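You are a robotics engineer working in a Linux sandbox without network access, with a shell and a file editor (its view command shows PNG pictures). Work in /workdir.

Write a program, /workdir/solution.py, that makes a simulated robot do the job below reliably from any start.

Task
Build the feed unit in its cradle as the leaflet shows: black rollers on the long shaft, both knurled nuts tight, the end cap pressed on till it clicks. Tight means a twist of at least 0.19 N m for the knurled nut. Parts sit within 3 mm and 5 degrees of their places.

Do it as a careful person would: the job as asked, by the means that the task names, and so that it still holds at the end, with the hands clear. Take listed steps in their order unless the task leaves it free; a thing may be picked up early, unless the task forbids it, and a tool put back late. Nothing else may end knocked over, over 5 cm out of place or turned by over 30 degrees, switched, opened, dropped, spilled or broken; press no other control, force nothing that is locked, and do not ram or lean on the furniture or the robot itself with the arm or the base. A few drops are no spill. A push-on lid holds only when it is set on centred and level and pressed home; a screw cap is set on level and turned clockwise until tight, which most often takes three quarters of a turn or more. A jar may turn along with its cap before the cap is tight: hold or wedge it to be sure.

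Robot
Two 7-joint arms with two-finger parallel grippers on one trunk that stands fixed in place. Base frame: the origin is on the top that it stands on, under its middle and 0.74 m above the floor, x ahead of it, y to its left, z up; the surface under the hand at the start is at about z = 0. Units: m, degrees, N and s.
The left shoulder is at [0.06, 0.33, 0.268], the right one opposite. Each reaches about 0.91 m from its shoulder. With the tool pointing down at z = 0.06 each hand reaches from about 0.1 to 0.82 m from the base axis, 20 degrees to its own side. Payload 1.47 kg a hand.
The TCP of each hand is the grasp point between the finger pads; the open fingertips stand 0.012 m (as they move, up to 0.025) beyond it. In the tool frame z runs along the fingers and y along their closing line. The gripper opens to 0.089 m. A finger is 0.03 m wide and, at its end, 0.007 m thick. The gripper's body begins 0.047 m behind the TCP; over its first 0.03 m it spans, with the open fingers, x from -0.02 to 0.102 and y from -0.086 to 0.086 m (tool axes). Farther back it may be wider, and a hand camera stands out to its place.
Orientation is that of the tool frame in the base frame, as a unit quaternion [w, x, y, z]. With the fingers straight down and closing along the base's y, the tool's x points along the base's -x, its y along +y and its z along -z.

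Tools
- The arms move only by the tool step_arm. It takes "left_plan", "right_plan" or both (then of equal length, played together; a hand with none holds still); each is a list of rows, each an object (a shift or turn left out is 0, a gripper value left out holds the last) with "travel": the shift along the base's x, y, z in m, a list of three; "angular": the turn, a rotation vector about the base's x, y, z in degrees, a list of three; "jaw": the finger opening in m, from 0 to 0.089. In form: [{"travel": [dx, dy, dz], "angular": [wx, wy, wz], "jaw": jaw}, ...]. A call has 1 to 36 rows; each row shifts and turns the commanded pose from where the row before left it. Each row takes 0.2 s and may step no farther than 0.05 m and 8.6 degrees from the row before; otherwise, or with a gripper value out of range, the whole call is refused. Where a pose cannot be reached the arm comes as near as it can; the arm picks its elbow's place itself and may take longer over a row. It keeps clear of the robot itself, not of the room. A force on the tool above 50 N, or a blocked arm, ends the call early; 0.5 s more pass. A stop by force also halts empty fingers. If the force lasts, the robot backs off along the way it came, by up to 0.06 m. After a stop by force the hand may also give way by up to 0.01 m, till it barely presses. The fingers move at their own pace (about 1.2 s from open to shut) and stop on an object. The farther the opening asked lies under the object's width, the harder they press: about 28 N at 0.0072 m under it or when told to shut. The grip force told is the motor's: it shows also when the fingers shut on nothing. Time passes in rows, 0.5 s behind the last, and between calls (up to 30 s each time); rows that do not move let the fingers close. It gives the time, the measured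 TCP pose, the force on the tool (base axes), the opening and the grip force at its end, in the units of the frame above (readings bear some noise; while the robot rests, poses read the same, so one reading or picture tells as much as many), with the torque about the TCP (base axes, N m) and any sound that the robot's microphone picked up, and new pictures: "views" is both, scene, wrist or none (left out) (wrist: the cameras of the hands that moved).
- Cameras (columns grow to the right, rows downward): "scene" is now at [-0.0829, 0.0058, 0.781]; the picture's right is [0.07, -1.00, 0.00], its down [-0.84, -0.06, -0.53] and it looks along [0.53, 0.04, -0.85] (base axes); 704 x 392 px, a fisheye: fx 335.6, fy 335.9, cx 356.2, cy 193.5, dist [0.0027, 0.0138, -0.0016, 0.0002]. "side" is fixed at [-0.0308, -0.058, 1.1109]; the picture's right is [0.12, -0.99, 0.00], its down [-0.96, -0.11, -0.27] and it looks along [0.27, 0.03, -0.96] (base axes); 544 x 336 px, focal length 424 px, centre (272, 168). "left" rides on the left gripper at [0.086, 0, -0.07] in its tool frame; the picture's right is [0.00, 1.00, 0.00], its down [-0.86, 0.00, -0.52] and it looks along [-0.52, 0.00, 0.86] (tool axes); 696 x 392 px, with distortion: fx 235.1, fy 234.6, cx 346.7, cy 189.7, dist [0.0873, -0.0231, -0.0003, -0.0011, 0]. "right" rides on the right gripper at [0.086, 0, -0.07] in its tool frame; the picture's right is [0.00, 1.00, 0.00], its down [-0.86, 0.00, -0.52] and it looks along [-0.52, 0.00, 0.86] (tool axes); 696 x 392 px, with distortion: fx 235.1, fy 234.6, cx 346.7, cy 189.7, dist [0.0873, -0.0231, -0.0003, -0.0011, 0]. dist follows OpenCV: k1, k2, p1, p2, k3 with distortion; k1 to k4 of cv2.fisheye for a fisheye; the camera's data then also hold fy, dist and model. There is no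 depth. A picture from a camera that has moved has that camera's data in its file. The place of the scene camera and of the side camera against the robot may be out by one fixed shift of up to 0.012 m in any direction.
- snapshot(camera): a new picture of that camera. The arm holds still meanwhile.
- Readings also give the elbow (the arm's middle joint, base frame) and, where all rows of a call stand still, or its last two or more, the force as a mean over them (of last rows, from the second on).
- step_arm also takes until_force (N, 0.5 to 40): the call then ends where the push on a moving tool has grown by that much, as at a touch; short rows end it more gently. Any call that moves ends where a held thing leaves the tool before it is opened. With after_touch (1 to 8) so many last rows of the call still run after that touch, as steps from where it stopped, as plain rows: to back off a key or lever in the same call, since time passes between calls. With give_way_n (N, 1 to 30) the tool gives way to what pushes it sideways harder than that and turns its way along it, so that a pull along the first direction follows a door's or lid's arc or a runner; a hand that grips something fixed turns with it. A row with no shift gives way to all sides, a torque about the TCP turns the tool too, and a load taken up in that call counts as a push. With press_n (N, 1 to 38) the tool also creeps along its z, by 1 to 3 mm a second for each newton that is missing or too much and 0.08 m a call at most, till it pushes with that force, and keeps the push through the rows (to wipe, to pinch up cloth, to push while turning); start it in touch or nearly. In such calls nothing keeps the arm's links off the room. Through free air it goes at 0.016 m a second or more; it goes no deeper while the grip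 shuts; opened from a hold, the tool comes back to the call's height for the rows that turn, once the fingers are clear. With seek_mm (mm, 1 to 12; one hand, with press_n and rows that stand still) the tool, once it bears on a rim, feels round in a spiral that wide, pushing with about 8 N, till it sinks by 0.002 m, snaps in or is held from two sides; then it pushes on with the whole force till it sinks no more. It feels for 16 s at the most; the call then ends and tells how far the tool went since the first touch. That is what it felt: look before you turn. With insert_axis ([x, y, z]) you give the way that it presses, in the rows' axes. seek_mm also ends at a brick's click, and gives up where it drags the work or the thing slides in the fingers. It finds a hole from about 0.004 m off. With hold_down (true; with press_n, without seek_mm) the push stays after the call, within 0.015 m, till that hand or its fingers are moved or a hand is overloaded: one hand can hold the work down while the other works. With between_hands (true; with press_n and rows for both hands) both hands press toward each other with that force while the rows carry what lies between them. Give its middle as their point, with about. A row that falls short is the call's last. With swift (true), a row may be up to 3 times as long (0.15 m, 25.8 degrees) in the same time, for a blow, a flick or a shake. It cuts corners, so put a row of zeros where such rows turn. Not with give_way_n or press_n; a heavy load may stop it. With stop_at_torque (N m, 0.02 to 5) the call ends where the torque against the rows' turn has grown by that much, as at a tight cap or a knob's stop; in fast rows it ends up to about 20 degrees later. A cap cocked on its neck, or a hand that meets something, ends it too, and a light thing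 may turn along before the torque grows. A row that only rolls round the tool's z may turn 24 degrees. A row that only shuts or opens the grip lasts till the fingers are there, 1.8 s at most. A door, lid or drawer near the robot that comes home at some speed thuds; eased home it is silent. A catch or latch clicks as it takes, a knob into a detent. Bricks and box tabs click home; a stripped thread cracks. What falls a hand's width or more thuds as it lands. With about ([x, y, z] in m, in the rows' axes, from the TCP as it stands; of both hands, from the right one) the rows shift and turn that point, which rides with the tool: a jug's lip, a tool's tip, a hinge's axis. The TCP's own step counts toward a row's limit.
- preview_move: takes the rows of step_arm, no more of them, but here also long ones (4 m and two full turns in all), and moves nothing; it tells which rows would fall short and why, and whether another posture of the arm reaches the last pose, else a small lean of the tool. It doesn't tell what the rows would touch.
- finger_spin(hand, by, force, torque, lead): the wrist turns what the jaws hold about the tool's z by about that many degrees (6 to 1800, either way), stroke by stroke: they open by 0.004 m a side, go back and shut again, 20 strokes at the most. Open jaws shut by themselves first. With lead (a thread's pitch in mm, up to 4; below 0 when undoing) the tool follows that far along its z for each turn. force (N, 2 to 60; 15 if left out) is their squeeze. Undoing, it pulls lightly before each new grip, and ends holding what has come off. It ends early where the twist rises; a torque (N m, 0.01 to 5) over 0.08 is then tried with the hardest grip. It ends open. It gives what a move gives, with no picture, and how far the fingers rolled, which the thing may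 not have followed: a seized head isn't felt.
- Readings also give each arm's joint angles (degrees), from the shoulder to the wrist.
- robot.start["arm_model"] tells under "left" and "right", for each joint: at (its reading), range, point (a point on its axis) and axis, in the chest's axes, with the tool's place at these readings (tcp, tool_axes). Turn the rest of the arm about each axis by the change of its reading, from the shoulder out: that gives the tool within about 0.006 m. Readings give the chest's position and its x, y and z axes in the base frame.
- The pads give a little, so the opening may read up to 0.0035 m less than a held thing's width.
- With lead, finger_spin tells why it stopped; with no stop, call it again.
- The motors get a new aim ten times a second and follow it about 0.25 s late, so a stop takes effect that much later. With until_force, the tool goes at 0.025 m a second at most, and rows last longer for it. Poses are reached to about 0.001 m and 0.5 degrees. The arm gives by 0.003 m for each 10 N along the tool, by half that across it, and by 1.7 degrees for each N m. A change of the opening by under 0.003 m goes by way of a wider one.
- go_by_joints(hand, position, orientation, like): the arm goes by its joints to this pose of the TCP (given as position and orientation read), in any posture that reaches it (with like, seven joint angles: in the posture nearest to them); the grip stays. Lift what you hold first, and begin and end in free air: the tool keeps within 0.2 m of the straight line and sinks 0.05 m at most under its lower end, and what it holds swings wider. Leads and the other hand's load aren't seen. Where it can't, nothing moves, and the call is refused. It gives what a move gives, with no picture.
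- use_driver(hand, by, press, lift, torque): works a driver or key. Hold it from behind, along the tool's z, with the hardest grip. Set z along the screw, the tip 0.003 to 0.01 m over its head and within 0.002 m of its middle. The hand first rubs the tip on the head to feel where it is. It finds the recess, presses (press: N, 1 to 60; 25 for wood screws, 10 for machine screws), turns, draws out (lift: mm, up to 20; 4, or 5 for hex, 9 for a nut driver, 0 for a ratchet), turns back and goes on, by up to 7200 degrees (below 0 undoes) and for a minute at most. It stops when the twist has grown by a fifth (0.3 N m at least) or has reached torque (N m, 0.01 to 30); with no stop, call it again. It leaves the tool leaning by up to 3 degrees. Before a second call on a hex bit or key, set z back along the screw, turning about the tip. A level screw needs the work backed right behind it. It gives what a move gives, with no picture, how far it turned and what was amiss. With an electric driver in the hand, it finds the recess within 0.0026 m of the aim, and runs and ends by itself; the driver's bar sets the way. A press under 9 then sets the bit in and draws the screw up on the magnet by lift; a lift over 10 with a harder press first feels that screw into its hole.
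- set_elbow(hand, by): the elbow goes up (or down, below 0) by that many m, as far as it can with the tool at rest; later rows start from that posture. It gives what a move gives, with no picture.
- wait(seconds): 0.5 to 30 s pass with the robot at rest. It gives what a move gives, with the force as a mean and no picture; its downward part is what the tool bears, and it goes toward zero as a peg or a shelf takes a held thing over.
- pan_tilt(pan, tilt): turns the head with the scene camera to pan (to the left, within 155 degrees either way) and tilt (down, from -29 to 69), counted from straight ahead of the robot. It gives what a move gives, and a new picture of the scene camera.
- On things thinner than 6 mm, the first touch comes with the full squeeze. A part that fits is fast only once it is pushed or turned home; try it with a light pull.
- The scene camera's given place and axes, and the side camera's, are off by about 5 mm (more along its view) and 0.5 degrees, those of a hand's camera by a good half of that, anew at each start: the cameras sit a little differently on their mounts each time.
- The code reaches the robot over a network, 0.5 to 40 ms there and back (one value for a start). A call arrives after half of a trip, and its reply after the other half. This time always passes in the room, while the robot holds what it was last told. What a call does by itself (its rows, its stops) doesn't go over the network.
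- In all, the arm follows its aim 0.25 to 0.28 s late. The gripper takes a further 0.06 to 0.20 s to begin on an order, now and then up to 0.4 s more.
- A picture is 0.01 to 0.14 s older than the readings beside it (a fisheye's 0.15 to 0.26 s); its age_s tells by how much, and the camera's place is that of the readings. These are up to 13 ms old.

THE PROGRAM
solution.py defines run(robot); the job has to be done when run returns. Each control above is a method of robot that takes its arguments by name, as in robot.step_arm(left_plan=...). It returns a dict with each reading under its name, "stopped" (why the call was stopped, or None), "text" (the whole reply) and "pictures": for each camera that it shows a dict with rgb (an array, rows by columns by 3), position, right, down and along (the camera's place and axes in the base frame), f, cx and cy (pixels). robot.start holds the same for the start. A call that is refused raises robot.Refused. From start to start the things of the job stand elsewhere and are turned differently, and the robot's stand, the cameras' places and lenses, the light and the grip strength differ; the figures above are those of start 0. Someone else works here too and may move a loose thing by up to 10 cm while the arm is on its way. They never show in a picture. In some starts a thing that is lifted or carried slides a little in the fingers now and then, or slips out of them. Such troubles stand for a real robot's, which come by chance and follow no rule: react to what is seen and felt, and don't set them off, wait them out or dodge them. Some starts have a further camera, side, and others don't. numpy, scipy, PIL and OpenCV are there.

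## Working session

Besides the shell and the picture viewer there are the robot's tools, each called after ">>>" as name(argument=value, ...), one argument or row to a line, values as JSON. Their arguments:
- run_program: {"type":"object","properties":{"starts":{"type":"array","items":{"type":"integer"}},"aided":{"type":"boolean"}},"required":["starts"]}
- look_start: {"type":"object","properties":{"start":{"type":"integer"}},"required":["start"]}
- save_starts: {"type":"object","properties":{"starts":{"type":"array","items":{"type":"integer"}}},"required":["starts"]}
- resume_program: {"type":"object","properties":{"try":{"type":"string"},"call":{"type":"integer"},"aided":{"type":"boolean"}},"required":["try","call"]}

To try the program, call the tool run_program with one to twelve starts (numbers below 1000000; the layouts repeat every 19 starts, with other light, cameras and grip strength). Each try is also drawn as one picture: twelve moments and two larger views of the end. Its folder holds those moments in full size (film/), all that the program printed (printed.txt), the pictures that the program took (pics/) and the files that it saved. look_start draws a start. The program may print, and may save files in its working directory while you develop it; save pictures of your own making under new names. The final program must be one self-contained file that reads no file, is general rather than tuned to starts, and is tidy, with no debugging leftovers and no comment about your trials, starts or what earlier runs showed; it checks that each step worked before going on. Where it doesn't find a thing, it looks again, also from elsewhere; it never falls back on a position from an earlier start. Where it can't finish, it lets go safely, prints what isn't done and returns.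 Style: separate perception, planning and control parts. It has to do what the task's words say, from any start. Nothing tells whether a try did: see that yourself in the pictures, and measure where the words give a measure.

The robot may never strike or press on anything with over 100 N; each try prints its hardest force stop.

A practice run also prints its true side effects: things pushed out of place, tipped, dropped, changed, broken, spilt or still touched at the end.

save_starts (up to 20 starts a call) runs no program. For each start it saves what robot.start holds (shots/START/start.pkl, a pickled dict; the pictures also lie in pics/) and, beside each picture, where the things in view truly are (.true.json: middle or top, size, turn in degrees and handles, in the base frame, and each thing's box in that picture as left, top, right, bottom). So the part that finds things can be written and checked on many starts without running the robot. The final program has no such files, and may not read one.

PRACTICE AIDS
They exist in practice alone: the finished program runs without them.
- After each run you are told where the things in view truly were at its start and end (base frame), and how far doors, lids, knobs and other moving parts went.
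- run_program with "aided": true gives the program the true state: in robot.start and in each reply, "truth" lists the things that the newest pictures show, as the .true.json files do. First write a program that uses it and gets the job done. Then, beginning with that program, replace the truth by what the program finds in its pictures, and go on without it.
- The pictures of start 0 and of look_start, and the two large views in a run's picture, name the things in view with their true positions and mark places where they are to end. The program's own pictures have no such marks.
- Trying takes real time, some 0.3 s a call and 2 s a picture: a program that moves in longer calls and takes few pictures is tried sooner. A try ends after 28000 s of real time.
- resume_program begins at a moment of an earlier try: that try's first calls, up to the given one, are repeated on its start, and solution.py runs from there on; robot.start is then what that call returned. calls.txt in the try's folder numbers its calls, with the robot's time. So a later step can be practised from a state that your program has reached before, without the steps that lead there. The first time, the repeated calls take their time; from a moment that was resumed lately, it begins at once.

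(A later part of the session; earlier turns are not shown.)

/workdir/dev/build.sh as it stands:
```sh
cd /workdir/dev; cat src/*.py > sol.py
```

```bash
cd /workdir/dev; sed -n 1,330p src/b_see.py
```

```text
# ======================================================================================================================
# Perception
# ======================================================================================================================

class Thing:
    """A part and its pose: the middle of its underside and its axes."""

    def __init__(self, kind, place, axes=np.eye(3), score=0.0):
        self.kind, self.place, self.axes, self.score = kind, np.array(place, float), axes, score

    @property
    def yaw(self):
        return heading(self.axes[:, 0])

    @classmethod
    def tumbled(cls, kind, middle, axis, score=0.0):
        """A turned part given by its middle and the direction from its underside to its top."""
        axis = unit(np.asarray(axis))
        level = unit(np.cross(UP + [1e-6, 0, 0], axis))
        return cls(kind, middle - axis * kind.height / 2, np.c_[np.cross(level, axis), level, axis], score)

    @property
    def middle(self):
        return self.point(up=self.kind.height / 2)

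    @property
    def lean(self):
        return float(np.degrees(np.arccos(np.clip(self.axes[2, 2], -1, 1))))

    def extent(self):
        """The heights of a turned part's lowest and highest points."""
        heights = self.place[2] + self.kind.steps[:, 1:] * self.axes[2, 2]
        spread = self.kind.steps[:, :1] * np.hypot(*self.axes[:2, 2])
        return (heights - spread).min(), (heights + spread).max()

    def point(self, along=0.0, across=0.0, up=0.0):
        return self.place + self.axes @ [along, across, up]

    def moved(self, dx=0.0, dy=0.0, dyaw=0.0):
        return Thing(self.kind, self.place + [dx, dy, 0], turn_z(dyaw) @ self.axes if dyaw else self.axes, self.score)


def edge_field(rgb):
    """For each pixel a complex number: the strength of the edge there, from 0 to 1, at twice its normal's angle."""
    dx, dy = (cv2.Sobel(rgb, cv2.CV_32F, *order) / 4 for order in ((1, 0), (0, 1)))
    xx, yy, xy = (np.einsum("ijk,ijk->ij", a, b) for a, b in ((dx, dx), (dy, dy), (dx, dy)))
    return (xx - yy + 2j * xy) / (xx + yy + 12 ** 2)


class View:
    """A hand camera's picture. mount corrects the camera's stated pose: a shift and a turn in its own axes."""

    def __init__(self, picture, mount=np.zeros(6)):
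        self.rgb = picture["rgb"].astype(np.float32)
        u, _, vt = np.linalg.svd(np.array([picture["right"], picture["down"], picture["along"]], float).T)
        self.stated = np.array(picture["position"], float), u @ vt
        self.focal = np.array([picture["f"], picture.get("fy", picture["f"])])
        self.centre = np.array([picture["cx"], picture["cy"]])
        self.distortion = np.array(picture.get("dist", np.zeros(5)), float)
        self.eye = self.axes = None
        self.earlier = None
        self.remount(mount)

    def remount(self, mount):
        eye, axes = self.stated
        self.eye, self.axes = eye + axes @ mount[:3], axes @ Rotation.from_rotvec(mount[3:]).as_matrix()

    def project(self, points):
        local = (np.asarray(points) - self.eye) @ self.axes
        depth = np.maximum(local[..., 2], 1e-3)
        x, y = local[..., 0] / depth, local[..., 1] / depth
        k1, k2, p1, p2, k3 = self.distortion
        r2 = np.minimum(x * x + y * y, 3.0)
        gain = 1 + r2 * (k1 + r2 * (k2 + r2 * k3))
        bent = np.stack([x * gain + 2 * p1 * x * y + p2 * (r2 + 2 * x * x),
                         y * gain + 2 * p2 * x * y + p1 * (r2 + 2 * y * y)], -1)
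        return bent * self.focal + self.centre

    def shows(self, points, past_fingers=True):
        """Which points lie in the picture and, if asked, clear of the open fingers."""
        pixels = self.project(points)
        inside = np.all((pixels > 3) & (pixels < np.array(self.rgb.shape[1::-1]) - 4), axis=-1)
        x, y = np.moveaxis((pixels - self.centre) / self.focal, -1, 0)
        fingers = (y > 0.12) & (abs(x) > 0.34) & (abs(x) < 0.50 + 0.9 * y) | (y > 0.75)
        return inside & ~fingers if past_fingers else inside

    def overlooks(self, points):
        """Which points show steeply enough from above to be judged."""
        rays = np.asarray(points) - self.eye
        return self.shows(points) & (np.linalg.norm(rays[..., :2], axis=-1) < -1.3 * rays[..., 2])

    def changes(self):
        """From 0 to 1 for each pixel: how much it differs from an earlier view from the same place, if there is one."""
        if self.earlier is None:
            return np.ones(self.rgb.shape[:2], np.float32)
        now, then = (np.log(cv2.GaussianBlur(view.rgb, (0, 0), 0.8) + 20) for view in (self, self.earlier))
        then, square = then + np.median(now - then, axis=(0, 1)), np.ones((5, 5))
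        beyond = np.maximum(now - cv2.dilate(then, square), cv2.erode(then, square) - now).max(axis=-1)
        return cv2.dilate(np.clip(beyond / 0.12 - 0.4, 0, 1), square, iterations=2)

    def features(self):
        """For each pixel that has changed: its edge (two numbers) and how much it looks like bright steel."""
        edges = (edge_field(self.rgb) + edge_field(self.hues.rgb)) / 2
        steel = np.maximum(self.rgb.min(axis=-1) - 1.5 * np.ptp(self.rgb, axis=-1), 0) / 255
        return np.dstack([edges.real, edges.imag, steel]) * self.changes[..., None]

    def hues(self):
        """The same view with the brightness taken out, so that gleams and shadows make no edges."""
        view = copy.copy(self)
        smooth = cv2.GaussianBlur(self.rgb, (0, 0), 0.6) + 8
        view.rgb = 300 * smooth / smooth.sum(axis=-1, keepdims=True)
        return view

    def sample(self, pixels):
        grid = pixels.reshape(-1, pixels.shape[-2], 2).astype(np.float32)
        values = cv2.remap(self.rgb, grid, None, cv2.INTER_CUBIC, borderMode=cv2.BORDER_REPLICATE)
        return values.reshape(pixels.shape[:-1] + (3,))

    def colours(self, points):
        return self.sample(self.project(points))

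    def normals(self, points, tangents):
        along = unit(self.project(points + 1e-4 * tangents) - self.project(points))
        return np.stack([along[..., 1], -along[..., 0]], -1)

    def nearest_edges(self, points, tangents, reach):
        """For each outline point, the strongest edge within reach pixels across it: pixel, normal and strength."""
        pixels, normals = self.project(points), self.normals(points, tangents)
        offsets = np.arange(-reach - 1.0, reach + 1.01, 0.25)
        profile = self.sample(pixels[:, None] + offsets[:, None] * normals[:, None])
        step = np.linalg.norm(profile[:, 6:] - profile[:, :-6], axis=-1)
        before, here, after, offsets = step[:, :-2], step[:, 1:-1], step[:, 2:], offsets[4:-4]
        peaks = here * ((here >= before) & (here > after))
        best = np.arange(len(points)), np.argmax(peaks * np.exp(-0.5 * (offsets / reach) ** 2), axis=1)
        bend = np.maximum(2 * here[best] - before[best] - after[best], 1e-6)
        found = offsets[best[1]] + np.clip(0.125 * (after[best] - before[best]) / bend, -0.125, 0.125)
        return pixels + found[:, None] * normals, normals, peaks[best]

    def edge_support(self, points, tangents):
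        """From 0 to 1 for each outline point: how clearly an edge runs through it in the outline's direction."""
        pixels, normals = self.project(points), self.normals(points, tangents)
        along = normals[..., ::-1] * [1, -1]
        across_step, along_step = (np.linalg.norm(self.sample(pixels + d) - self.sample(pixels - d), axis=-1)
                                   for d in (normals, along))
        return np.maximum(across_step - along_step, 0) / (across_step + 12)


def circle(radius, z=0.0, count=40, x=0.0, y=0.0):
    """Points and tangents of a level circle."""
    angles = np.linspace(0, 2 * np.pi, count, endpoint=False)
    cos, sin, zero = np.cos(angles), np.sin(angles), np.zeros(count)
    return np.stack([x + radius * cos, y + radius * sin, zero + z], 1), np.stack([-sin, cos, zero], 1)


def line(start, end, spacing):
    """Points and tangents of a straight edge."""
    start, end = np.array(start, float), np.array(end, float)
    count = max(1, int(np.linalg.norm(end - start) / spacing))
    return start + np.outer((np.arange(count) + 0.5) / count, end - start), np.tile(unit(end - start), (count, 1))


def joined(pieces):
    return tuple(np.concatenate(column) for column in zip(*pieces))


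def flanks(radius, low, high, eye, spacing, x=0.0):
    """The two side edges of an upright cylinder as seen from eye."""
    side = radius * unit(np.array([-eye[1], eye[0] - x, 0.0]))
    return [line(sign * side + [x, 0, low], sign * side + [x, 0, high], spacing) for sign in (1, -1)]


def round_outline(kind, eye):
    """The edges of a turned part that show from eye, in the part's own frame."""
    points, tangents = joined([rims(kind)] + [edge for step in kind.steps for edge in flanks(*step, eye, 2 * MM)])
    rays = unit(eye - points) + 1e-9
    radius, low, high = (kind.steps + 0.5 * MM * np.array([-1, 1, -1])).T[..., None]
    square, mixed = np.sum(rays[:, :2] ** 2, axis=1), np.sum(rays[:, :2] * points[:, :2], axis=1)
    root = np.sqrt(np.maximum(mixed ** 2 - square * (np.sum(points[:, :2] ** 2, axis=1) - radius ** 2), 0))
    ends = (np.array([low, high]) - points[:, 2]) / rays[:, 2]
    enters = np.maximum(np.maximum((-mixed - root) / square, ends.min(axis=0)), 0)
    visible = np.all(np.minimum((root - mixed) / square, ends.max(axis=0)) <= enters, axis=0)
    return points[visible], tangents[visible]


@functools.lru_cache(maxsize=None)
def rims(kind):
    """The round edges of a turned part: its bore's mouths and its outer corners."""
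    chamfer = 0.2 * MM
    pieces = [circle(kind.bore, z, 24) for z in kind.mouths]
    radii = np.r_[0, kind.steps[:, 0], 0]
    for below, above, (radius, low, high) in zip(radii, radii[2:], kind.steps):
        pieces += [circle(radius - chamfer, z, 36)
                   for z, next_radius in ((low + chamfer, below), (high - chamfer, above)) if next_radius < radius]
    return joined(pieces)


def slab_outline(kind, eye):
    """The edges of a flat part that show from eye, in the part's own frame."""
    corners = np.array([[1, 1, 0], [-1, 1, 0], [-1, -1, 0], [1, -1, 0]]) * [kind.length / 2, kind.width / 2, 0]
    pieces = [circle(radius, kind.height, 24, x, y) for x, y, radius in kind.holes]
    for start, end in zip(corners, np.roll(corners, -1, axis=0)):
        pieces.append(line(start + kind.height * UP, end + kind.height * UP, 4 * MM))
        middle = (start + end) / 2
        if (eye - middle) @ unit(middle) > 0.3 * eye[2]:
            pieces.append(line(start, end, 8 * MM))
    return joined(pieces)


def outline(thing, view):
    """A thing's visible edges in its own frame."""
    eye = (view.eye - thing.place) @ thing.axes
    return (round_outline if isinstance(thing.kind, Round) else slab_outline)(thing.kind, eye)


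def in_base(thing, edges):
    return thing.place + edges[0] @ thing.axes.T, edges[1] @ thing.axes.T


def match_edges(thing, view, reach, past_fingers=True):
    """Pairs a thing's outline with edges in the picture. Gives a function from a pose to the misfits in pixels."""
    edges = outline(thing, view)
    points, tangents = in_base(thing, edges)
    found, normals, strength = view.nearest_edges(points, tangents, reach)
    weights = strength / (strength + 20) * view.shows(points, past_fingers)
    return lambda posed: weights * np.sum((view.project(in_base(posed, edges)[0]) - found) * normals, axis=1)


def robust_step(misfit, values, tolerance):
    """One linearised step towards the values with the least misfit, giving little weight to outliers."""
    errors = misfit(values)
    slopes = np.stack([(misfit(values + nudge) - errors) / 0.02 for nudge in 0.02 * np.eye(len(values))], 1)
    step = np.zeros(len(values))
    for scale in tolerance * np.array([8, 4, 2, 1, 1, 1]):
        weighted = slopes.T / (1 + ((errors + slopes @ step) / scale) ** 2)
        step = -np.linalg.solve(weighted @ slopes + 0.01 * np.eye(len(values)), weighted @ errors)
    return values + step


def fit_pose(views, pose_of, freedoms, reaches=(3, 2, 1.5), past_fingers=True):
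    """Adjusts the values that pose_of turns into a Thing (in mm or degrees) until its outline lies on edges."""
    values = np.zeros(freedoms)
    for reach in reaches:
        misfits = [match_edges(pose_of(values), view, reach, past_fingers) for view in views]
        values = robust_step(lambda v: np.concatenate([misfit(pose_of(v)) for misfit in misfits]), values, 0.15 * reach)
    thing = pose_of(values)
    thing.score = np.mean([agreement(thing, view, past_fingers) for view in views])
    return thing


def agreement(thing, view, past_fingers=True):
    """From 0 to 1: how much of a thing's outline the picture bears out. Edges of one direction alone count for little."""
    points, tangents = in_base(thing, outline(thing, view))
    shown = view.shows(points, past_fingers)
    found, normals, strength = view.nearest_edges(points, tangents, 1.5)
    close = np.exp(-0.5 * np.sum((found - view.project(points)) ** 2, axis=1)) * (strength > 0)
    borne = np.linalg.det(normals.T * (close * view.edge_support(points, tangents) * shown) @ normals)
    return float(np.sqrt(abs(borne) / (np.linalg.det(normals.T @ normals) + 1e-6)) / max(shown.mean(), 0.7))


def support(thing, view, shifts=np.zeros(3)):
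    """From 0 to 1, for each of the shifts: how clearly edges run along the thing's outline when it is shifted so."""
    points, tangents = in_base(thing, outline(thing, view))
    return view.edge_support(points + shifts[..., None, :], tangents).mean(axis=-1)


def fit_on_table(thing, views, **options):
    """Refines where a thing stands, keeping its height."""
    if isinstance(thing.kind, Round):
        return fit_pose(views, lambda v: thing.moved(*v * MM), 2, **options)
    return fit_pose(views, lambda v: thing.moved(v[0] * MM, v[1] * MM, v[2]), 3, **options)


def seen_close(thing, view, reach=3 * MM):
    """Where a thing that is at or between the fingers shows, within reach of where it is thought to be."""
    shifts = lattice([-reach, -reach, 0], [reach, reach, 0], reach / 6)
    best = shifts[np.argmax(support(thing, view, shifts))]
    return fit_on_table(thing.moved(*best[:2]), [view], reaches=(2, 1.5), past_fingers=False)


class EdgeMap:
    """The edges that several views show on the level plane at height z, as seen from straight above.

    Edges that truly lie on the plane add up over the views while all others wash out.
    """

    def __init__(self, views, z, cell, middle, half):
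        counts = [cv2.getOptimalDFTSize(int(2 * h / cell)) for h in np.broadcast_to(half, 2)]
        ticks = [centre + cell * (np.arange(count) - count / 2) for centre, count in zip(middle, counts)]
        self.points, self.cell = np.stack(np.meshgrid(*ticks, z), -1)[:, :, 0].astype(np.float32), cell
        total, seen = 0, 0
        for view in views:
            valid = view.overlooks(self.points)
            total, seen = total + valid * edge_field(view.colours(self.points)), seen + valid
        self.spectrum = np.fft.fft2(total / np.maximum(seen, 1))

    def response(self, points, tangents):
        """For each cell, how well the edges round it follow this level outline."""
        stencil = np.zeros(self.spectrum.shape, complex)
        columns, rows = np.round(points[:, :2] / self.cell).astype(int).T
        np.add.at(stencil, (rows, columns), (tangents[:, 1] - 1j * tangents[:, 0]) ** 2 / len(points))
        return np.fft.ifft2(self.spectrum * np.conj(np.fft.fft2(stencil))).real

    @staticmethod
    def peaks(response, least, count):
        tops = np.argwhere((response == cv2.dilate(response, np.ones((11, 11)))) & (response > least))
        return sorted(map(tuple, tops), key=lambda cell: -response[cell])[:count]


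def median_colour(view, thing, edges):
    return np.median(view.colours(in_base(thing, edges)[0]), axis=0) + 1


def is_colour_of(kind, face, bench):
    """Whether a turned part of this kind could have that colour, judged against the bench where lightness matters."""
    light, green, blue = face.mean() / bench.mean(), face[1] / face[0], face[2] / face[0]
    grey = 0.83 < green < 1.15 and 0.72 < blue < 1.25
    return {BUSH: green < 0.85 and green - blue > 0.15,
            PULLEY: green - blue > 0.1,
            CAP: green < 0.8 and green - blue < 0.15,
            NUT: grey and light > 0.9,
            BLACK_ROLLER: grey and light < 1.1 and face.mean() < 175,
            WHITE_ROLLER: grey and (light > 1.3 or face.mean() > 175)}.get(kind, grey and light > 0.7)


def colour_fits(thing, view):
    """Whether the top of an upright thing has its kind's colour, and a dark bore where there should be one."""
    kind = thing.kind
```

```bash
cd /workdir/dev; sed -n 331,640p src/b_see.py; cat h.py; cat t_plan.py; cat mk.sh; cat ed.py
```

```text
    bench = median_colour(view, thing, circle(kind.radius + 15 * MM))
    if isinstance(kind, Slab):
        face = median_colour(view, thing, circle(0.4 * kind.width, kind.height))
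        greener = face[1] / face[0] - bench[1] / bench[0]
        return face.mean() < 1.1 * bench.mean() and face[1] < 1.2 * face[0] if kind in (HOLDER, BLOCK) else greener > 0.1
    face = median_colour(view, thing, circle((kind.radius + kind.bore) / 2, kind.height))
    hollow = median_colour(view, thing, circle(kind.bore / 2.5, kind.height)).mean() < 0.8 * face.mean()
    return is_colour_of(kind, face, bench) and (kind is WHITE_ROLLER or hollow == (kind.height in kind.mouths))


def judged(thing, views):
    """Refines a candidate in the views that overlook it, and scores it by the better half of them."""
    views = [view for view in views if view.overlooks(thing.point(up=thing.kind.height))]
    fitting = [view for view in views if colour_fits(thing, view)]
    if not fitting:
        return thing
    thing = fit_on_table(thing, fitting)
    scores = sorted([agreement(thing, view) for view in fitting] + [0] * len(views), reverse=True)
    thing.score = np.mean(scores[:len(views) // 2 + 1])
    return thing


def best_apart(things):
    """The things, best first, without those that overlap a better one."""
    kept = []
    for thing in sorted(things, key=lambda t: -t.score):
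        if all(apart(thing.place, other.place) > 0.8 * min(thing.kind.radius + other.kind.radius, 0.05) for other in kept):
            kept.append(thing)
    return kept


def find_round_parts(views, middle, half, kinds=SMALL_PARTS):
    """The small parts that stand upright on the bench within half of middle."""
    found = []
    for height in {kind.height for kind in kinds}:
        edges = EdgeMap(views, height - 0.3 * MM, 1.2 * MM, middle, half)
        for kind in (kind for kind in kinds if kind.height == height):
            face = [circle(kind.radius, count=120)] + [circle(kind.bore, count=80)] * (kind.height in kind.mouths)
            found += [judged(Thing(kind, at_height(edges.points[cell], 0)), views)
                      for cell in edges.peaks(edges.response(*joined(face)), 0.2, 16)]
    return best_apart(thing for thing in found if thing.score > 0.28)


def find_slabs(views, kind, middle, half):
    """The flat parts of one kind that lie on the bench within half of middle."""
    edges = EdgeMap(views, kind.height, 2.5 * MM, middle, np.add(half, kind.radius))
    points, tangents = slab_outline(kind, UP)
    turns = [turn_z(yaw) for yaw in np.arange(0, 180, 2.5)]
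    responses = np.array([edges.response(points @ turn.T, tangents @ turn.T) for turn in turns])
    best_turn = responses.argmax(axis=0)
    found = [judged(Thing(kind, at_height(edges.points[cell], 0), turns[best_turn[cell]]), views)
             for cell in edges.peaks(responses.max(axis=0), 0.25, 6)]
    return best_apart(thing for thing in found if thing.score > 0.36)


def directions(step, steepest=90):
    """Unit vectors about step degrees apart, up to steepest degrees above and below the level."""
    rises = np.linspace(-steepest, steepest, 1 + 2 * round(steepest / step))
    return [turn_z(yaw) @ turn_y(-rise)[:, 0] for rise in rises
            for yaw in np.linspace(0, 360, 1 + int(359 / step * np.cos(np.radians(rise))), endpoint=False)]


def lattice(low, high, cell):
    return np.stack(np.meshgrid(*(np.arange(a, b + cell / 2, cell) for a, b in zip(low, high))), -1).reshape(-1, len(low))


def outline_responses(things, view, middles, cell):
    """How well the picture bears out each thing's outline (rows) when it is shifted to each of the middles."""
    centre, shown = things[0].middle, view.shows(middles)
    if not shown.any():
        return np.zeros((len(things), len(middles))), shown
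    pixel = (centre - view.eye) @ view.axes[:, 2] / view.focal[0]
    scale = min(1.0, 1.4 * pixel / cell)
    margin = 2 + int(0.8 * things[0].kind.size * scale / pixel)
    pixels = np.round((view.project(np.where(shown[:, None], middles, middles[shown][0])) + 0.5) * scale - 0.5).astype(int)
    (left, top), (right, bottom) = pixels.min(axis=0), pixels.max(axis=0) + 2 * margin + 1
    field = cv2.resize(view.features, None, fx=scale, fy=scale, interpolation=cv2.INTER_AREA)
    field = np.pad(field, ((margin, margin + 1), (margin, margin + 1), (0, 0)))[top:bottom, left:right]
    responses = []
    for thing in things:
        points, tangents = in_base(thing, outline(thing, view))
        x, y = view.normals(points, tangents).T
        weights = np.c_[x * x - y * y, 2 * x * y, 0 * x] / len(points)
        if thing.kind.slender:
            axis = line(thing.place, thing.point(up=thing.kind.height), 2 * MM)[0]
            aside = 8 * MM * unit(np.cross(thing.axes[:, 2], centre - view.eye))
            points = np.concatenate([points, axis, axis + aside, axis - aside])
            weights = np.concatenate([weights, np.outer(np.repeat([0.6, -0.3, -0.3], len(axis)) / len(axis), [0, 0, 1])])
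        columns, rows = np.clip(np.round((view.project(points) - view.project(centre)) * scale), -margin, margin).T
        stencil = np.zeros((2 * margin + 1, 2 * margin + 1, 3), np.float32)
        np.add.at(stencil, (margin + rows.astype(int), margin + columns.astype(int)), weights)
        response = cv2.matchTemplate(field, stencil, cv2.TM_CCORR)
        responses.append(response[pixels[:, 1] - top, pixels[:, 0] - left] * shown)
    return np.array(responses), shown


def likely_poses(kind, views, middles, cell, axes, floors):
    """A turned part's best pose for each axis, best first. floors: how high it could rest at each of the middles."""
    things = [Thing.tumbled(kind, middles.mean(axis=0), axis) for axis in axes]
    total, seen = map(sum, zip(*(outline_responses(things, view, middles, cell) for view in views)))
    gaps = middles[:, 2] - np.array([thing.middle[2] - thing.extent()[0] for thing in things])[:, None]
    slack = 1.5 * MM + cell / 2
    scores = total / (seen + 1) * ((gaps > -slack) & (gaps < floors(middles) + slack))
    return [Thing.tumbled(kind, middles[scores[best].argmax()], axes[best], scores[best].max())
            for best in np.argsort(-scores.max(axis=1))[:20]]


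def fit_tumbled(thing, views, floors):
    """Refines the whole pose of a turned part, and marks it down for the views that show another colour."""
    def pose_of(values):
        return Thing.tumbled(thing.kind, thing.middle + values[:3] * MM, thing.axes @ [*values[3:] * MM, thing.kind.size / 2])

    views = [view for view in views if view.shows(thing.middle)]
    if len(views) < 2:
        return pose_of(np.zeros(5))
    fitted = fit_pose(views + [view.hues for view in views], pose_of, 5)
    if not -2.5 * MM < fitted.extent()[0] < floors(fitted.middle[None])[0] + 3.5 * MM:
        fitted.score *= 0.7 * (floors(fitted.middle[None])[0] >= 0)
    radius, low, high = max(thing.kind.steps, key=lambda step: step[0])
    surface = joined([circle(0.8 * radius, z, 16) for z in np.linspace(low, high, 4)])
    around = Thing(None, fitted.middle), circle(thing.kind.size + 20 * MM)
    shade = 1.0 if thing.kind in (BLACK_ROLLER, WHITE_ROLLER) else 0.6
    fitted.score *= 0.3 + 0.7 * np.sqrt(np.mean([
        is_colour_of(thing.kind, median_colour(view, fitted, surface), shade * median_colour(view, *around))
        for view in views]))
    return fitted


def fit_shaft(rough, views, floors):
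    """Refines a lying shaft's rough pose, and settles which end is which."""
    kind, cell = rough.kind, 1.5 * MM
    axes = np.array([rough.axes @ [*np.radians(nudge), 1] for nudge in lattice([-9, -4.5], [9, 4.5], 1.5)])
    middles = rough.middle + lattice([-6 * cell, -4 * cell, -12 * cell], [6 * cell, 4 * cell, 12 * cell], cell) @ rough.axes.T
    best = max((fit_tumbled(thing, views, floors) for way in (1, -1)
                for thing in likely_poses(kind, views, middles, cell, way * axes, floors)[:3]), key=lambda thing: thing.score)
    either_way = [Thing.tumbled(kind, best.middle + slide * best.axes[:, 2], way * best.axes[:, 2], best.score)
                  for way in (1, -1) for slide in np.arange(-3, 3.1, 0.25) * MM]
    return max(either_way, key=lambda thing: sum(support(thing, view) for view in views))


def examine(guess, views, floors):
    """How a turned part lies near a guess at it, from close views that stand round it."""
    kind, cell = guess.kind, min(guess.kind.size / 20, 4 * MM)
    span = [0.4 * kind.size + 4 * MM] * 2 + [0.015]
    rough = likely_poses(kind, views, lattice(guess.middle - span, guess.middle + span, cell), cell,
                         directions(5, 25) if kind.slender else directions(15), floors)
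    if kind.slender:
        found = [fit_shaft(thing, views, floors) for thing in best_apart(rough)[:3]]
    else:
        found = [fit_tumbled(thing, views, floors) for thing in rough[:12]]
    return max(found, key=lambda thing: thing.score)


def find_tumbled(kind, views, middle, half, floors):
    """Guesses at where a turned part lies, any way up, within half of middle; the likeliest first."""
    tile, cell = 0.08, max(2 * MM, kind.size / 35)
    axes = directions(4, 0)[:45] if kind.slender else directions(20, 0) + directions(45)
    found = []
    for x, y in lattice(np.subtract(middle[:2], half) + tile / 2, np.add(middle[:2], half), tile):
        low, high = np.array([x - tile / 2, y - tile / 2, 4 * MM]), np.array([x + tile / 2, y + tile / 2, 4 * MM])
        high[2] += floors(lattice(low, high, 0.01)).max(initial=0) + max(kind.radius, 10 * MM)
        over = sorted((view for view in views if view.overlooks(np.array([x, y, 0]))),
                      key=lambda view: np.linalg.norm(view.eye - [x, y, 0]))[:4]
        if len(over) > 1:
            for rough in best_apart(likely_poses(kind, over, lattice(low, high, cell), cell, axes, floors))[:3]:
                if rough.score > 0.04:
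                    found.append(fit_tumbled(rough, over, floors))
                    found[-1].score = np.sqrt(found[-1].score * rough.score)
    return best_apart(found)


def upright_support(views, foot, radius, low, high):
    """From 0 to 1: how clearly the views show the sides of an upright rod between two heights."""
    supports = []
    for view in views:
        points, tangents = joined(flanks(radius, low, high, view.eye - foot, 2 * MM))
        if view.shows(foot + points).all():
            supports.append(view.edge_support(foot + points, tangents).mean())
    return np.mean(supports) if supports else 0.0


def frame_or_plate(thing, views):
    """The lower frame and the top plate share their outline; one has posts where the other has holes."""
    views = [view for view in views if view.overlooks(thing.place)]
    posts = np.mean([upright_support(views, thing.point(along), 4 * MM, 88 * MM, top) for along, _, top, _ in FRAME.posts])
    mouths = in_base(thing, joined([circle(radius, PLATE.height, 24, along) for along, _, radius in PLATE.holes[2:]]))
    holes = np.mean(np.concatenate([view.edge_support(*mouths)[view.shows(mouths[0])] for view in views]))
    thing.kind = FRAME if posts > holes - 0.25 else PLATE
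    return thing


def shafts_in(holder, views):
    """The shafts that stand in the holder."""
    shafts = []
    for foot in (holder.point(way * HOLDER_SOCKET, 0, HOLDER_FLOOR) for way in (1, -1)):
        body = upright_support(views, foot, SHORT_SHAFT.radius, 25 * MM, 80 * MM)
        top = upright_support(views, foot, ROD_END.radius, SHORT_SHAFT.height + 6 * MM, LONG_SHAFT.height)
        if body > 0.25:
            shafts.append(Thing(LONG_SHAFT if top > 0.55 * body else SHORT_SHAFT, foot, score=body))
    return shafts


def find_leaflet(views, cradle):
    """The middle of the leaflet's lower edge: where the bench behind the cradle gives way to pale card."""
    def paleness(inside, outside):
        steps = [np.tanh((view.colours(inside) - view.colours(outside)).mean(-1) / 40) * view.shows(inside)
                 for view in views]
        return np.mean(steps, axis=(0, 2))

    axes = turn_z(wrap(cradle.yaw - 90, 180))
    ahead, left, _ = axes.T
    starts = cradle.place + np.outer(np.arange(0.10, 0.36, 2 * MM), ahead)
    edge = starts[:, None] + np.outer(np.linspace(-0.15, 0.15, 40), left)
    start = starts[np.argmax(paleness(edge + 3 * MM * ahead, edge - 4 * MM * ahead))]
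    middles = start + np.outer(np.arange(-0.2, 0.2, 2 * MM), left)
    slope = middles[:, None] + np.outer(np.linspace(0.005, 0.12, 30), UP + LEAFLET_LEAN * ahead)
    sides = sum(paleness(slope + way * (LEAFLET_WIDTH / 2 - 3 * MM), slope + way * (LEAFLET_WIDTH / 2 + 5 * MM))
                for way in (left, -left))
    return Thing(None, middles[np.argmax(sides)], axes)


def calibrate(sightings, things, mount):
    """Finds how a camera sits on its mount, and refines the things, from their outlines in that camera's views.

    Each sighting is (view, index into things, the thing's pose as it seems in that view). Gives (mount, things).
    """
    views = {view for view, _, _ in sightings}

    def apply(values):
        for view in views:
            view.remount(values[:6] * MM)
        return [thing.moved(dx * MM, dy * MM, dyaw * isinstance(thing.kind, Slab))
                for thing, (dx, dy, dyaw) in zip(things, values[6:].reshape(-1, 3))]

    def misfit(values):
        posed = apply(values)
        return np.concatenate([match(posed[index]) for match, (_, index, _) in zip(matches, sightings)]
                              + [0.03 * values[:6]])

    solution = np.r_[mount / MM, np.zeros(3 * len(things))]
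    for reach in (3, 2, 1.5, 1.5):
        matches = [match_edges(seeming, view, reach) for view, _, seeming in sightings]
        solution = robust_step(misfit, solution, 0.15 * reach)
        refined = apply(solution)
        sightings = [(view, index, refined[index]) for view, index, _ in sightings]
    return solution[:6] * MM, refined


def at_rest(thing):
    """A fallen part's pose with the noise taken out: on the bench, and upright or level, where it nearly is."""
    kind, axis = thing.kind, thing.axes[:, 2]
    if kind.reversible and axis[2] < 0:
        axis = -axis
    if abs(wrap(thing.lean, 180)) < 14:
        axis = UP * np.sign(axis[2])
    elif abs(axis[2]) * kind.size < 3 * MM:
        axis = at_height(axis, 0)
    thing = Thing.tumbled(kind, thing.middle, axis, thing.score)
    if thing.extent()[0] < 3.5 * MM:
        thing.place[2] -= thing.extent()[0]
    return thing


class Bench:
    """What is known to stand on the bench: fixtures and other people's things, the unit so far, and loose parts."""

    SPREAD = 0.33, 0.42

    def __init__(self, cradle):
        self.cradle = cradle if cradle.axes[1, 0] > 0 else cradle.moved(dyaw=180)
        self.fixtures, self.built, self.loose = [self.cradle], [], []

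    @property
    def things(self):
        return self.fixtures + self.built + self.loose

    def in_place(self, step):
        return Thing(step.kind, self.cradle.point(step.along, 0, step.seat), self.cradle.axes)

    def lacks(self, kind):
        return sum(step.kind is kind for step in STEPS[len(self.built):]) > sum(part.kind is kind for part in self.loose)

    def is_new(self, thing):
        """Whether a thing stands where nothing is known to be."""
        def covers(known):
            along, across, _ = np.abs((thing.middle - known.place) @ known.axes)
            if isinstance(known.kind, Slab):
                return known.kind is not HOLDER and along < known.kind.length / 2 and across < known.kind.width / 2
            return known.kind is not None and apart(thing.middle, known.middle) < 0.012

        return not any(covers(known) for known in self.things)

    def update(self, views):
        """Renews the fixtures and forgets the parts that are gone. Gives the upright parts that are new, best first."""
        middle = self.cradle.place
        holders = [(shafts_in(holder, views), holder) for holder in find_slabs(views, HOLDER, middle, self.SPREAD)]
        shafts, holder = max(holders, key=lambda pair: sum(shaft.score for shaft in pair[0]), default=([], None))
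        fixtures = [find_leaflet(views, self.cradle)] + find_slabs(views, BLOCK, middle, self.SPREAD)[:1] + [holder] * bool(shafts)
        self.fixtures = fixtures + [old for old in self.fixtures if all(old.kind is not new.kind for new in fixtures)]
        found = (shafts + find_round_parts(views, middle, self.SPREAD)
                 + [frame_or_plate(slab, views) for slab in find_slabs(views, PLATE, middle, self.SPREAD)])
        self.loose = [part for part in self.loose if part.lean > 1 or sum(view.overlooks(part.place) for view in views) < 2
                      or any(other.kind is part.kind and apart(other.place, part.place) < 3 * MM for other in found)]
        return sorted(filter(self.is_new, found), key=lambda part: 4 * max(0, apart(part.place, middle) - 0.36) - part.score)


# ---- dev harness ----
import pickle,time,sys,traceback
np.set_printoptions(precision=1,suppress=True,linewidth=200)
OPT=dict(steps=20,nuts=True,drops={},slides={})
OPT.update(__OPT__)
class Proxy:
    def __init__(s,r): s.r=r; s.start=r.start; s.Refused=r.Refused; s.n=0; s.f=open('trace.txt','w'); s.truth=[]; s.clock=0; s.hook=None
    def __getattr__(s,name):
        def call(**kw):
            if s.hook: s.hook(name,kw)
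            rep=getattr(s.r,name)(**kw); s.n+=1; s.clock=rep.get('clock',s.clock)
            if name=='snapshot': s.truth=rep.get('truth') or []
            h=kw.get('hand') or ('left' if 'left_plan' in kw else 'right' if 'right_plan' in kw else None)
            o={k:v for k,v in kw.items() if not k.endswith('plan') and k!='insert_axis'}
            if h and h+'_position' in rep:
                print(s.n,rep['clock'],name[:4],h[0],len(kw.get(h+'_plan',[])),o or '',np.array(rep[h+'_position'])*1000,rep[h+'_wrist_force'],rep[h+'_gripper_width'],str(rep['stopped'] or '').split('): ')[-1][:60],rep.get('heard',''),rep.get('fingers rolled',''),file=s.f,flush=True)
            elif name!='wait': print(s.n,name,o,file=s.f)
            return rep
        return call
_run=run
def run(robot):
    P=Proxy(robot); G=globals(); rec=[]; rng=np.random.default_rng(int(abs(robot.start['pictures']['left']['rgb'].sum())))
    def log(*a): print('#',P.n,*a,file=P.f,flush=True)
    def T(t): return (t.kind.name,t.place,t.axes,t.score)
    def true_near(t):
        tr=P.truth['things'] if isinstance(P.truth,dict) else P.truth
        c=t.point(up=0.054) if t.kind is FRAME else t.middle
        tr=[x for x in tr if x['name'].split()[-1]==t.kind.name.split()[-1]]
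        if not tr: return None
        x=min(tr,key=lambda x:np.linalg.norm(np.array(x['centre'])-c)); return np.r_[(x['centre']-c)*1000,x.get('tilt',0)]
    def wrapf(owner,name,before=None,after=None):
        f=owner[name] if isinstance(owner,dict) else getattr(owner,name)
        static=not isinstance(owner,dict) and isinstance(owner.__dict__[name],staticmethod)
        def g(*a,**k):
            if before: before(*a,**k)
            r=f(*a,**k)
            if after: after(r,*a,**k)
            return r
        owner.__setitem__(name,g) if isinstance(owner,dict) else setattr(owner,name,staticmethod(g) if static else g)
    B=[]
    wrapf(Builder,'build',lambda b:B.append(b))
    def seen(r,t,v,*a,**k):
        who=sys._getframe(2).f_code.co_name
        log('SEEN',who,t.kind.name,(r.place-t.place)*1000,'%.2f'%r.score,'true',true_near(t))
        rec.append(dict(n=P.n,who=who,thing=T(t),seen=T(r),eye=(v.eye,v.axes),true=true_near(t),step=len(B[0].bench.built),pose=[tuple(a.pose) for a in B[0].arms if not a.parked]))
    for nm in ('seen_close','seen_in_hand','seen_at_seat'):
        if nm in G: wrapf(G,nm,after=seen)
    def exam(r,g,vs,fl):
        log('EXAM',g.kind.name,g.middle*1000,'%.2f'%g.score,'->',r.middle*1000,'lean %.0f score %.2f'%(r.lean,r.score),'true',true_near(r))
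        rec.append(dict(n=P.n,who='exam',thing=T(g),seen=T(r),views=[(v.n,v.eye,v.axes) for v in vs],true=true_near(r),things=[(t.kind and t.kind.name,t.place,t.axes) for t in B[0].bench.things]))
    wrapf(G,'examine',after=exam)
    def tumb(r,k,vs,*a):
        log('TUMB',k.name,[(np.round(t.middle*1000),round(float(t.score),2)) for t in r[:4]])
        rec.append(dict(n=P.n,who='tumb',kind=k.name,views=[(v.n,v.eye,v.axes,v.earlier and v.earlier.n) for v in vs],truth=sum([v.truth for v in vs],[]),things=[(t.kind and t.kind.name,t.place,t.axes) for t in B[0].bench.things]))
    wrapf(G,'find_tumbled',after=tumb)
    def looked(v,a): v.n=P.n; v.truth=list(P.truth['things'] if isinstance(P.truth,dict) else P.truth)
    wrapf(Arm,'look',after=looked)
    tilt=lambda p: round(np.degrees(np.arcsin(-p.axes[2,0])))
    wrapf(Builder,'take',lambda b,p:log('TAKE',len(b.bench.built),p.thing.kind.name,p.arm.name,'fit' if p.fits else 'aside','cost %.1f'%p.cost,p.thing.place*1000,'lean %.0f'%p.thing.lean,'tilt',tilt(p.start),tilt(p.goal),'roll',round(roll_of(p.start,p.arm.shoulder)),round(roll_of(p.goal,p.arm.shoulder)),'t',P.clock))
    def rel(a):
        b=B[0].bench; st=STEPS[len(b.built)]; return (a.load.place-b.cradle.point(st.along))*1000 if a.held else a.pose.place*1000
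    wrapf(Arm,'feel_down',after=lambda r,a,*x:log('DOWN',rel(a),r))
    wrapf(Arm,'stir',after=lambda r,a,x:log('STIR',x,rel(a)))
    wrapf(Arm,'seek',after=lambda r,a,x:log('SEEK',x,rel(a)))
    wrapf(Scout,'survey',after=lambda b,s:log('SURVEY',b.cradle.place*1000,'%.2f'%b.cradle.yaw,len(b.loose),[a.mount*1000 for a in s.arms]))
    wrapf(Scout,'search',lambda s,k,*a:log('SEARCH',k.name))
    Trouble.__init__=lambda s,m:(log('TROUBLE',m),Exception.__init__(s,m))[1]
    def do(b,st):
        if len(b.bench.built)>=OPT['steps']: raise Trouble('dev end')
    wrapf(Builder,'do',do)
    if not OPT['nuts']:
        STEPS[:]=[s for s in STEPS if s.kind is not NUT]
    drops=dict(OPT['drops']) if isinstance(OPT['drops'],dict) else {int(k):1 for k in rng.choice(OPT['among'],OPT['drops'],replace=False)}
    def carry(a,*x):
        i=len(B[0].bench.built)
        if rng.random()<drops.pop(i,0):
            def hook(name,kw):
                rows=kw[a.name+'_plan']; k=rng.integers(1,len(rows)); P.hook=None; log('DROP',a.held.kind.name,k,len(rows))
                robot.step_arm(**{a.name+'_plan':rows[:k]+[dict(r,jaw=a.held_width+0.005) for r in rows[k:k+3]]}); P.n+=1
                rows[:]=[{'jaw':0.0}]
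            P.hook=hook
    wrapf(Arm,'carry',carry)
    try: _run(P)
    except Exception: log('CRASH',traceback.format_exc()); print('CRASH')
    pickle.dump(rec,open('rec.pkl','wb'))
    log('END',len(B[0].bench.built) if B and B[0].bench else None,P.clock); print('\n'*3000)
from sol import *
from data import *
import time,sys,types
N={k.name:k for k in [*SMALL_PARTS,FRAME,PLATE,CRADLE,HOLDER,BLOCK]}; N[None]=None
def world(s):
    T=[Thing(N[n],p,a,sc) for n,p,a,sc in pickle.load(open(f'world{s}.pkl','rb'))]
    cr=[t for t in T if t.kind is CRADLE][0]
    T=[t for t in T if (t.kind is not HOLDER or apart(t.place,cr.place+[.07,.275,0])<.01) and t.place[1]-cr.place[1]<.39]
    H=[t for t in T if t.kind is HOLDER][0]
    T+=[Thing(LONG_SHAFT,H.place+[0,0.024,0.005]),Thing(SHORT_SHAFT,H.place+[0,-0.024,0.005])]
    if cr.axes[1,0]<0: cr.axes=turn_z(180)@cr.axes
    return T,cr
def mkarms(): return [types.SimpleNamespace(name=n,shoulder=np.array([.06,y,.268]),parked=n=='R',roll=180,failed_poses=[]) for n,y in (('R',-.33),('L',.33))]
tilt=lambda p: round(np.degrees(np.arcsin(-p.axes[2,0])))
def show(p): return f'{p.thing.kind.name[:3]}:{p.arm.name}{p.cost:.1f}'+(f'({tilt(p.start)}>{tilt(p.goal)} x{in_tool(p.thing,p.start).middle[0]*1000:.0f})' if tilt(p.start) or tilt(p.goal) or not p.fits or p.thing.kind is FRAME else '')
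if __name__=='__main__':
  for s in map(int,sys.argv[1:]):
    T,cr=world(s); arms=mkarms(); loose=[t for t in T if t.kind in {st.kind for st in STEPS}]; out=[]; t0=time.time()
    unit_=[Thing(st.kind,cr.point(st.along,0,st.seat),cr.axes) for st in STEPS]
    def use(p):
        for a in arms: a.parked=a is not p.arm
        p.arm.roll=roll_of(p.goal,p.arm.shoulder); T.remove(p.thing); loose.remove(p.thing)
    def aside(t,obst):
        P=Planner(t,obst,cr,arms).plans_to_set_aside()
        if not P: out.append(f'NOASIDE {t.kind.name}'); return
        p=min(P,key=lambda p:p.cost); use(p); n=from_tool(in_tool(t,p.start),p.goal); n=Thing(t.kind,at_height(n.middle,0),n.axes if isinstance(t.kind,Slab) else np.eye(3)); T.append(n); loose.append(n); out.append('['+show(p)+f']')
    for i,st in enumerate(STEPS):
        if i<2:
            for t in list(loose):
                if t.kind in SMALL_PARTS:
                    pl=Planner(t,[o for o in T if o not in loose]+unit_[:max(k for k,x in enumerate(STEPS) if x.kind is t.kind)],cr,arms)
                    if not pl.is_handy(): aside(t,T)
        P=[p for t in loose if t.kind is st.kind for p in Planner(t,T,cr,arms).plans_to_fit(st)]
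        if not P:
            for t in [t for t in loose if t.kind is st.kind][:1]: aside(t,T)
            P=[p for t in loose if t.kind is st.kind for p in Planner(t,T,cr,arms).plans_to_fit(st)]
        if not P: out.append('NOPLAN '+st.kind.name+str(sum(t.kind is st.kind for t in loose)))
        else:
            p=min(P,key=lambda p:p.cost); use(p)
            if p.cost>1.6 or tilt(p.start) or i==0: out.append(show(p))
        T.append(unit_[i])
    print(s,'t%.0f'%(time.time()-t0),' '.join(out),flush=True)
cd /workdir/dev; sh build.sh; (cat sol.py; sed "s/__OPT__/dict($1)/" h.py) > ../solution.py; python -m pyflakes sol.py 2>/dev/null; python -c "import sol"
def sub(f,*pairs):
    f='/workdir/dev/src/'+f+'.py'; s=open(f).read()
    for a,b in pairs:
        assert a in s,a
        s=s.replace(a,b)
    open(f,'w').write(s)
def cut(f,a,b,new):
    f='/workdir/dev/src/'+f+'.py'; s=open(f).read(); i=s.index(a); j=s.index(b,i) if b else len(s)
    open(f,'w').write(s[:i]+new+s[j:])
```

```bash
cd /workdir/dev; sh build.sh; export OMP_NUM_THREADS=1; (python t_plan.py 0 1 2 3 4 5 6 7 8 > /tmp/a.txt 2>&1 &  python t_plan.py 9 10 11 12 13 14 15 16 17 18 > /tmp/b.txt 2>&1; wait); cat /tmp/a.txt /tmp/b.txt | cut -c1-420; ls; ls ..; ls ../tries 2>/dev/null | tail -20
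```

```text
0 t8 [bla:R1.1(24>24 x9)] [fla:L1.2(8>8 x1)] [spa:R1.3(8>8 x9)] low:L1.4(0>0 x-12) [bla:R1.0(-10>-10 x0)] [fla:L1.2(8>8 x1)] [bla:R0.8(-10>-10 x0)] NOPLAN black roller1 [fla:L1.2(8>8 x1)] NOPLAN flanged bush1
1 t9 [whi:L0.8(8>8 x0)] [knu:L1.2(15>15 x10)] [fla:L1.7(15>15 x1)] [fla:L1.2(8>8 x1)] [fla:L1.2(-20>-20 x-2)] [spa:R1.6(24>24 x9)] low:R0.8(0>0 x-8) [knu:L1.3(15>15 x10)] [fla:L1.1(8>8 x1)] [spa:R1.6(24>24 x9)] [spa:R1.6(24>24 x9)] NOPLAN spacer sleeve1 [fla:L1.2(8>8 x1)] [knu:L1.1(15>15 x10)] NOPLAN knurled nut1
2 t8 [knu:L1.1(8>8 x0)] [knu:L1.2(15>15 x10)] [fla:L1.3(8>8 x1)] low:L0.8(0>0 x-8) [knu:L1.1(8>8 x0)] [knu:L1.0(8>8 x0)] NOPLAN knurled nut1
3 t8 [bla:R0.9(8>8 x-0)] [end:R0.9(0>0 x-0)] [knu:R1.2(15>15 x7)] [spa:R1.2(8>8 x9)] [low:R3.6(32>32 x-42)] low:R0.9(0>0 x-10)
4 t9 [whi:R1.0(8>8 x-0)] [bel:R1.2(8>8 x0)] [spa:R1.3(15>15 x9)] [fla:L1.2(8>8 x1)] [fla:L1.2(24>24 x2)] low:L0.8(0>0 x-8) [spa:R1.4(15>15 x9)] [fla:L1.2(8>8 x1)] [fla:L1.2(-20>-20 x-2)] [spa:R1.3(15>15 x9)] NOPLAN spacer sleeve1 [fla:L1.2(8>8 x1)] NOPLAN flanged bush2 [fla:L1.2(-20>-20 x-2)] NOPLAN flanged bush2
5 t7 [spa:R1.4(15>15 x9)] [spa:R1.6(15>15 x6)] [bla:R0.9(15>15 x-0)] [knu:R1.1(15>15 x10)] [fla:R1.2(24>24 x2)] low:R0.8(0>0 x-8)
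6 t7 [whi:R1.1(-20>-20 x-6)] [spa:R1.5(24>24 x9)] [end:R1.5(32>32 x9)] low:R0.9(0>0 x-8) [spa:R1.5(24>24 x9)] [spa:R1.2(8>8 x0)] NOPLAN spacer sleeve1
7 t7 [whi:L0.9(8>8 x0)] [spa:R1.7(-20>-20 x-9)] low:R0.9(0>0 x-8) [spa:R1.2(8>8 x9)] [spa:R1.2(8>8 x9)] NOPLAN spacer sleeve1 top:R1.4(-20>-20 x0)
8 t8 [spa:R1.4(15>15 x9)] [whi:R1.0(32>32 x9)] [spa:R1.3(15>15 x9)] [fla:L1.3(15>15 x1)] low:L0.9(0>0 x-8) [spa:R1.5(-10>-10 x-3)] [spa:R1.2(8>8 x6)] [fla:L1.3(15>15 x1)] [spa:R1.3(-10>-10 x-3)] NOPLAN spacer sleeve2 [spa:R1.2(8>8 x6)] NOPLAN spacer sleeve2 [fla:L1.3(15>15 x1)] NOPLAN flanged bush1
9 t7 [whi:R0.9(8>8 x-0)] [bla:R1.0(-20>-20 x-6)] [spa:R1.5(24>24 x9)] low:R1.1(0>0 x-6) [bla:R0.9(-10>-10 x0)] [bla:R0.8(8>8 x-0)] NOPLAN black roller1
10 t9 [bel:L1.0(0>0 x-9)] [spa:L1.3(8>8 x9)] [end:R1.5(32>32 x9)] [fla:L1.3(15>15 x1)] low:L0.9(0>0 x-10) [end:R1.3(-10>-10 x-0)] [fla:L1.2(8>8 x1)] [fla:L1.2(8>8 x1)] NOPLAN flanged bush1 [end:R1.3(-10>-10 x0)] NOPLAN end cap1
11 t9 [end:R1.4(24>24 x9)] [knu:R1.2(8>8 x0)] [spa:L1.2(0>0 x-6)] [fla:L1.2(8>8 x1)] [spa:L1.6(0>0 x-3)] low:L1.3(0>0 x-10) [end:R1.4(24>24 x9)] [fla:L1.3(8>8 x1)] [fla:L1.1(8>8 x1)] [end:R1.2(24>24 x9)] NOPLAN end cap1
12 t9 [whi:R1.0(15>15 x0)] [bel:R1.0(8>8 x0)] [spa:R1.5(15>15 x9)] [end:R1.2(-20>-20 x-9)] low:R0.8(0>0 x-8) [whi:R1.0(-10>-10 x-0)] [bel:R1.1(8>8 x-0)] [bel:R1.1(8>8 x-0)]
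13 t9 [spa:R1.4(15>15 x9)] [bla:R0.8(-10>-10 x0)] [spa:R1.2(8>8 x3)] [knu:L1.4(24>24 x10)] [bel:L1.1(8>8 x-0)] [fla:L1.1(15>15 x1)] low:L0.8(0>0 x-8) [bla:R0.9(8>8 x0)] [spa:R1.2(8>8 x9)] [knu:L1.3(15>15 x10)] [spa:R1.2(8>8 x9)] NOPLAN spacer sleeve1 [bla:R0.8(8>8 x0)] NOPLAN black roller1 [knu:L1.2(15>15 x10)] NOPLAN knurled nut1
14 t8 [bla:R1.1(15>15 x-3)] [knu:L1.4(-20>-20 x-10)] [spa:R1.3(8>8 x9)] [fla:L1.3(15>15 x1)] low:L0.8(0>0 x-8) [bla:R1.0(-10>-10 x-0)] [knu:L1.2(8>8 x0)] [fla:L1.1(15>15 x1)] [bla:R0.8(-10>-10 x-0)] NOPLAN black roller1 [fla:L1.3(15>15 x1)] NOPLAN flanged bush1 [knu:L1.0(8>8 x0)]
15 t9 [whi:R0.9(8>8 x-0)] [whi:R1.0(15>15 x0)] [bel:R0.9(0>0 x0)] [spa:R1.3(8>8 x9)] [bla:R0.8(0>0 x-6)] [spa:R1.3(15>15 x9)] [spa:R1.7(32>32 x9)] low:R2.7(-10>-10 x-28) [bla:R0.7(0>0 x-6)] [spa:R1.2(8>8 x3)] [spa:R1.5(-20>-20 x-9)] [spa:R1.4(8>8 x3)] NOPLAN spacer sleeve1 [bla:R0.8(0>0 x-6)]
16 t8 [spa:R1.4(8>8 x9)] [end:R1.4(-30>-30 x-9)] low:R2.2(0>0 x-14) [end:R1.2(-10>-10 x-0)] [end:R1.2(8>8 x-0)] NOPLAN end cap1
17 t8 [bel:L1.0(0>0 x-3)] [bla:R1.0(15>15 x-0)] [spa:R1.2(8>8 x9)] [spa:R1.2(8>8 x9)] [knu:R1.2(0>0 x-0)] low:R1.1(0>0 x-6) [bla:R0.9(15>15 x0)] [spa:R1.2(8>8 x9)] [spa:R1.2(8>8 x9)] NOPLAN spacer sleeve1 [bla:R0.8(-10>-10 x-0)] NOPLAN black roller1
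18 t8 [whi:R1.2(32>32 x9)] [spa:R1.3(15>15 x9)] [bla:R0.8(0>0 x-9)] [spa:R1.4(15>15 x9)] [fla:R1.1(8>8 x1)] [fla:R1.1(8>8 x1)] low:R0.8(0>0 x-8) [fla:R1.1(8>8 x1)] [fla:R1.1(8>8 x1)] [fla:R1.2(8>8 x1)] [fla:R1.1(8>8 x1)] NOPLAN flanged bush1
ba.py
base0.py
build.sh
cam.py
data.py
dims.py
ed.py
feat.py
feat2.py
g.py
g2.py
g3.py
h.py
m0.npy
mk.sh
mont.py
plotw.py
sol.py
src
t1.py
t_cal.py
t_fall.py
t_hold.py
t_plan.py
t_prev.py
t_rec.py
t_show.py
t_survey.py
t_tiles.py
world0.pkl
world1.pkl
world10.pkl
world11.pkl
world12.pkl
world13.pkl
world14.pkl
world15.pkl
world16.pkl
world17.pkl
world18.pkl
world2.pkl
world3.pkl
world4.pkl
world5.pkl
world6.pkl
world7.pkl
world8.pkl
world9.pkl
x1.py
x2.py
x3.py
dev
pics
runs
shots
solution.py
start0
```

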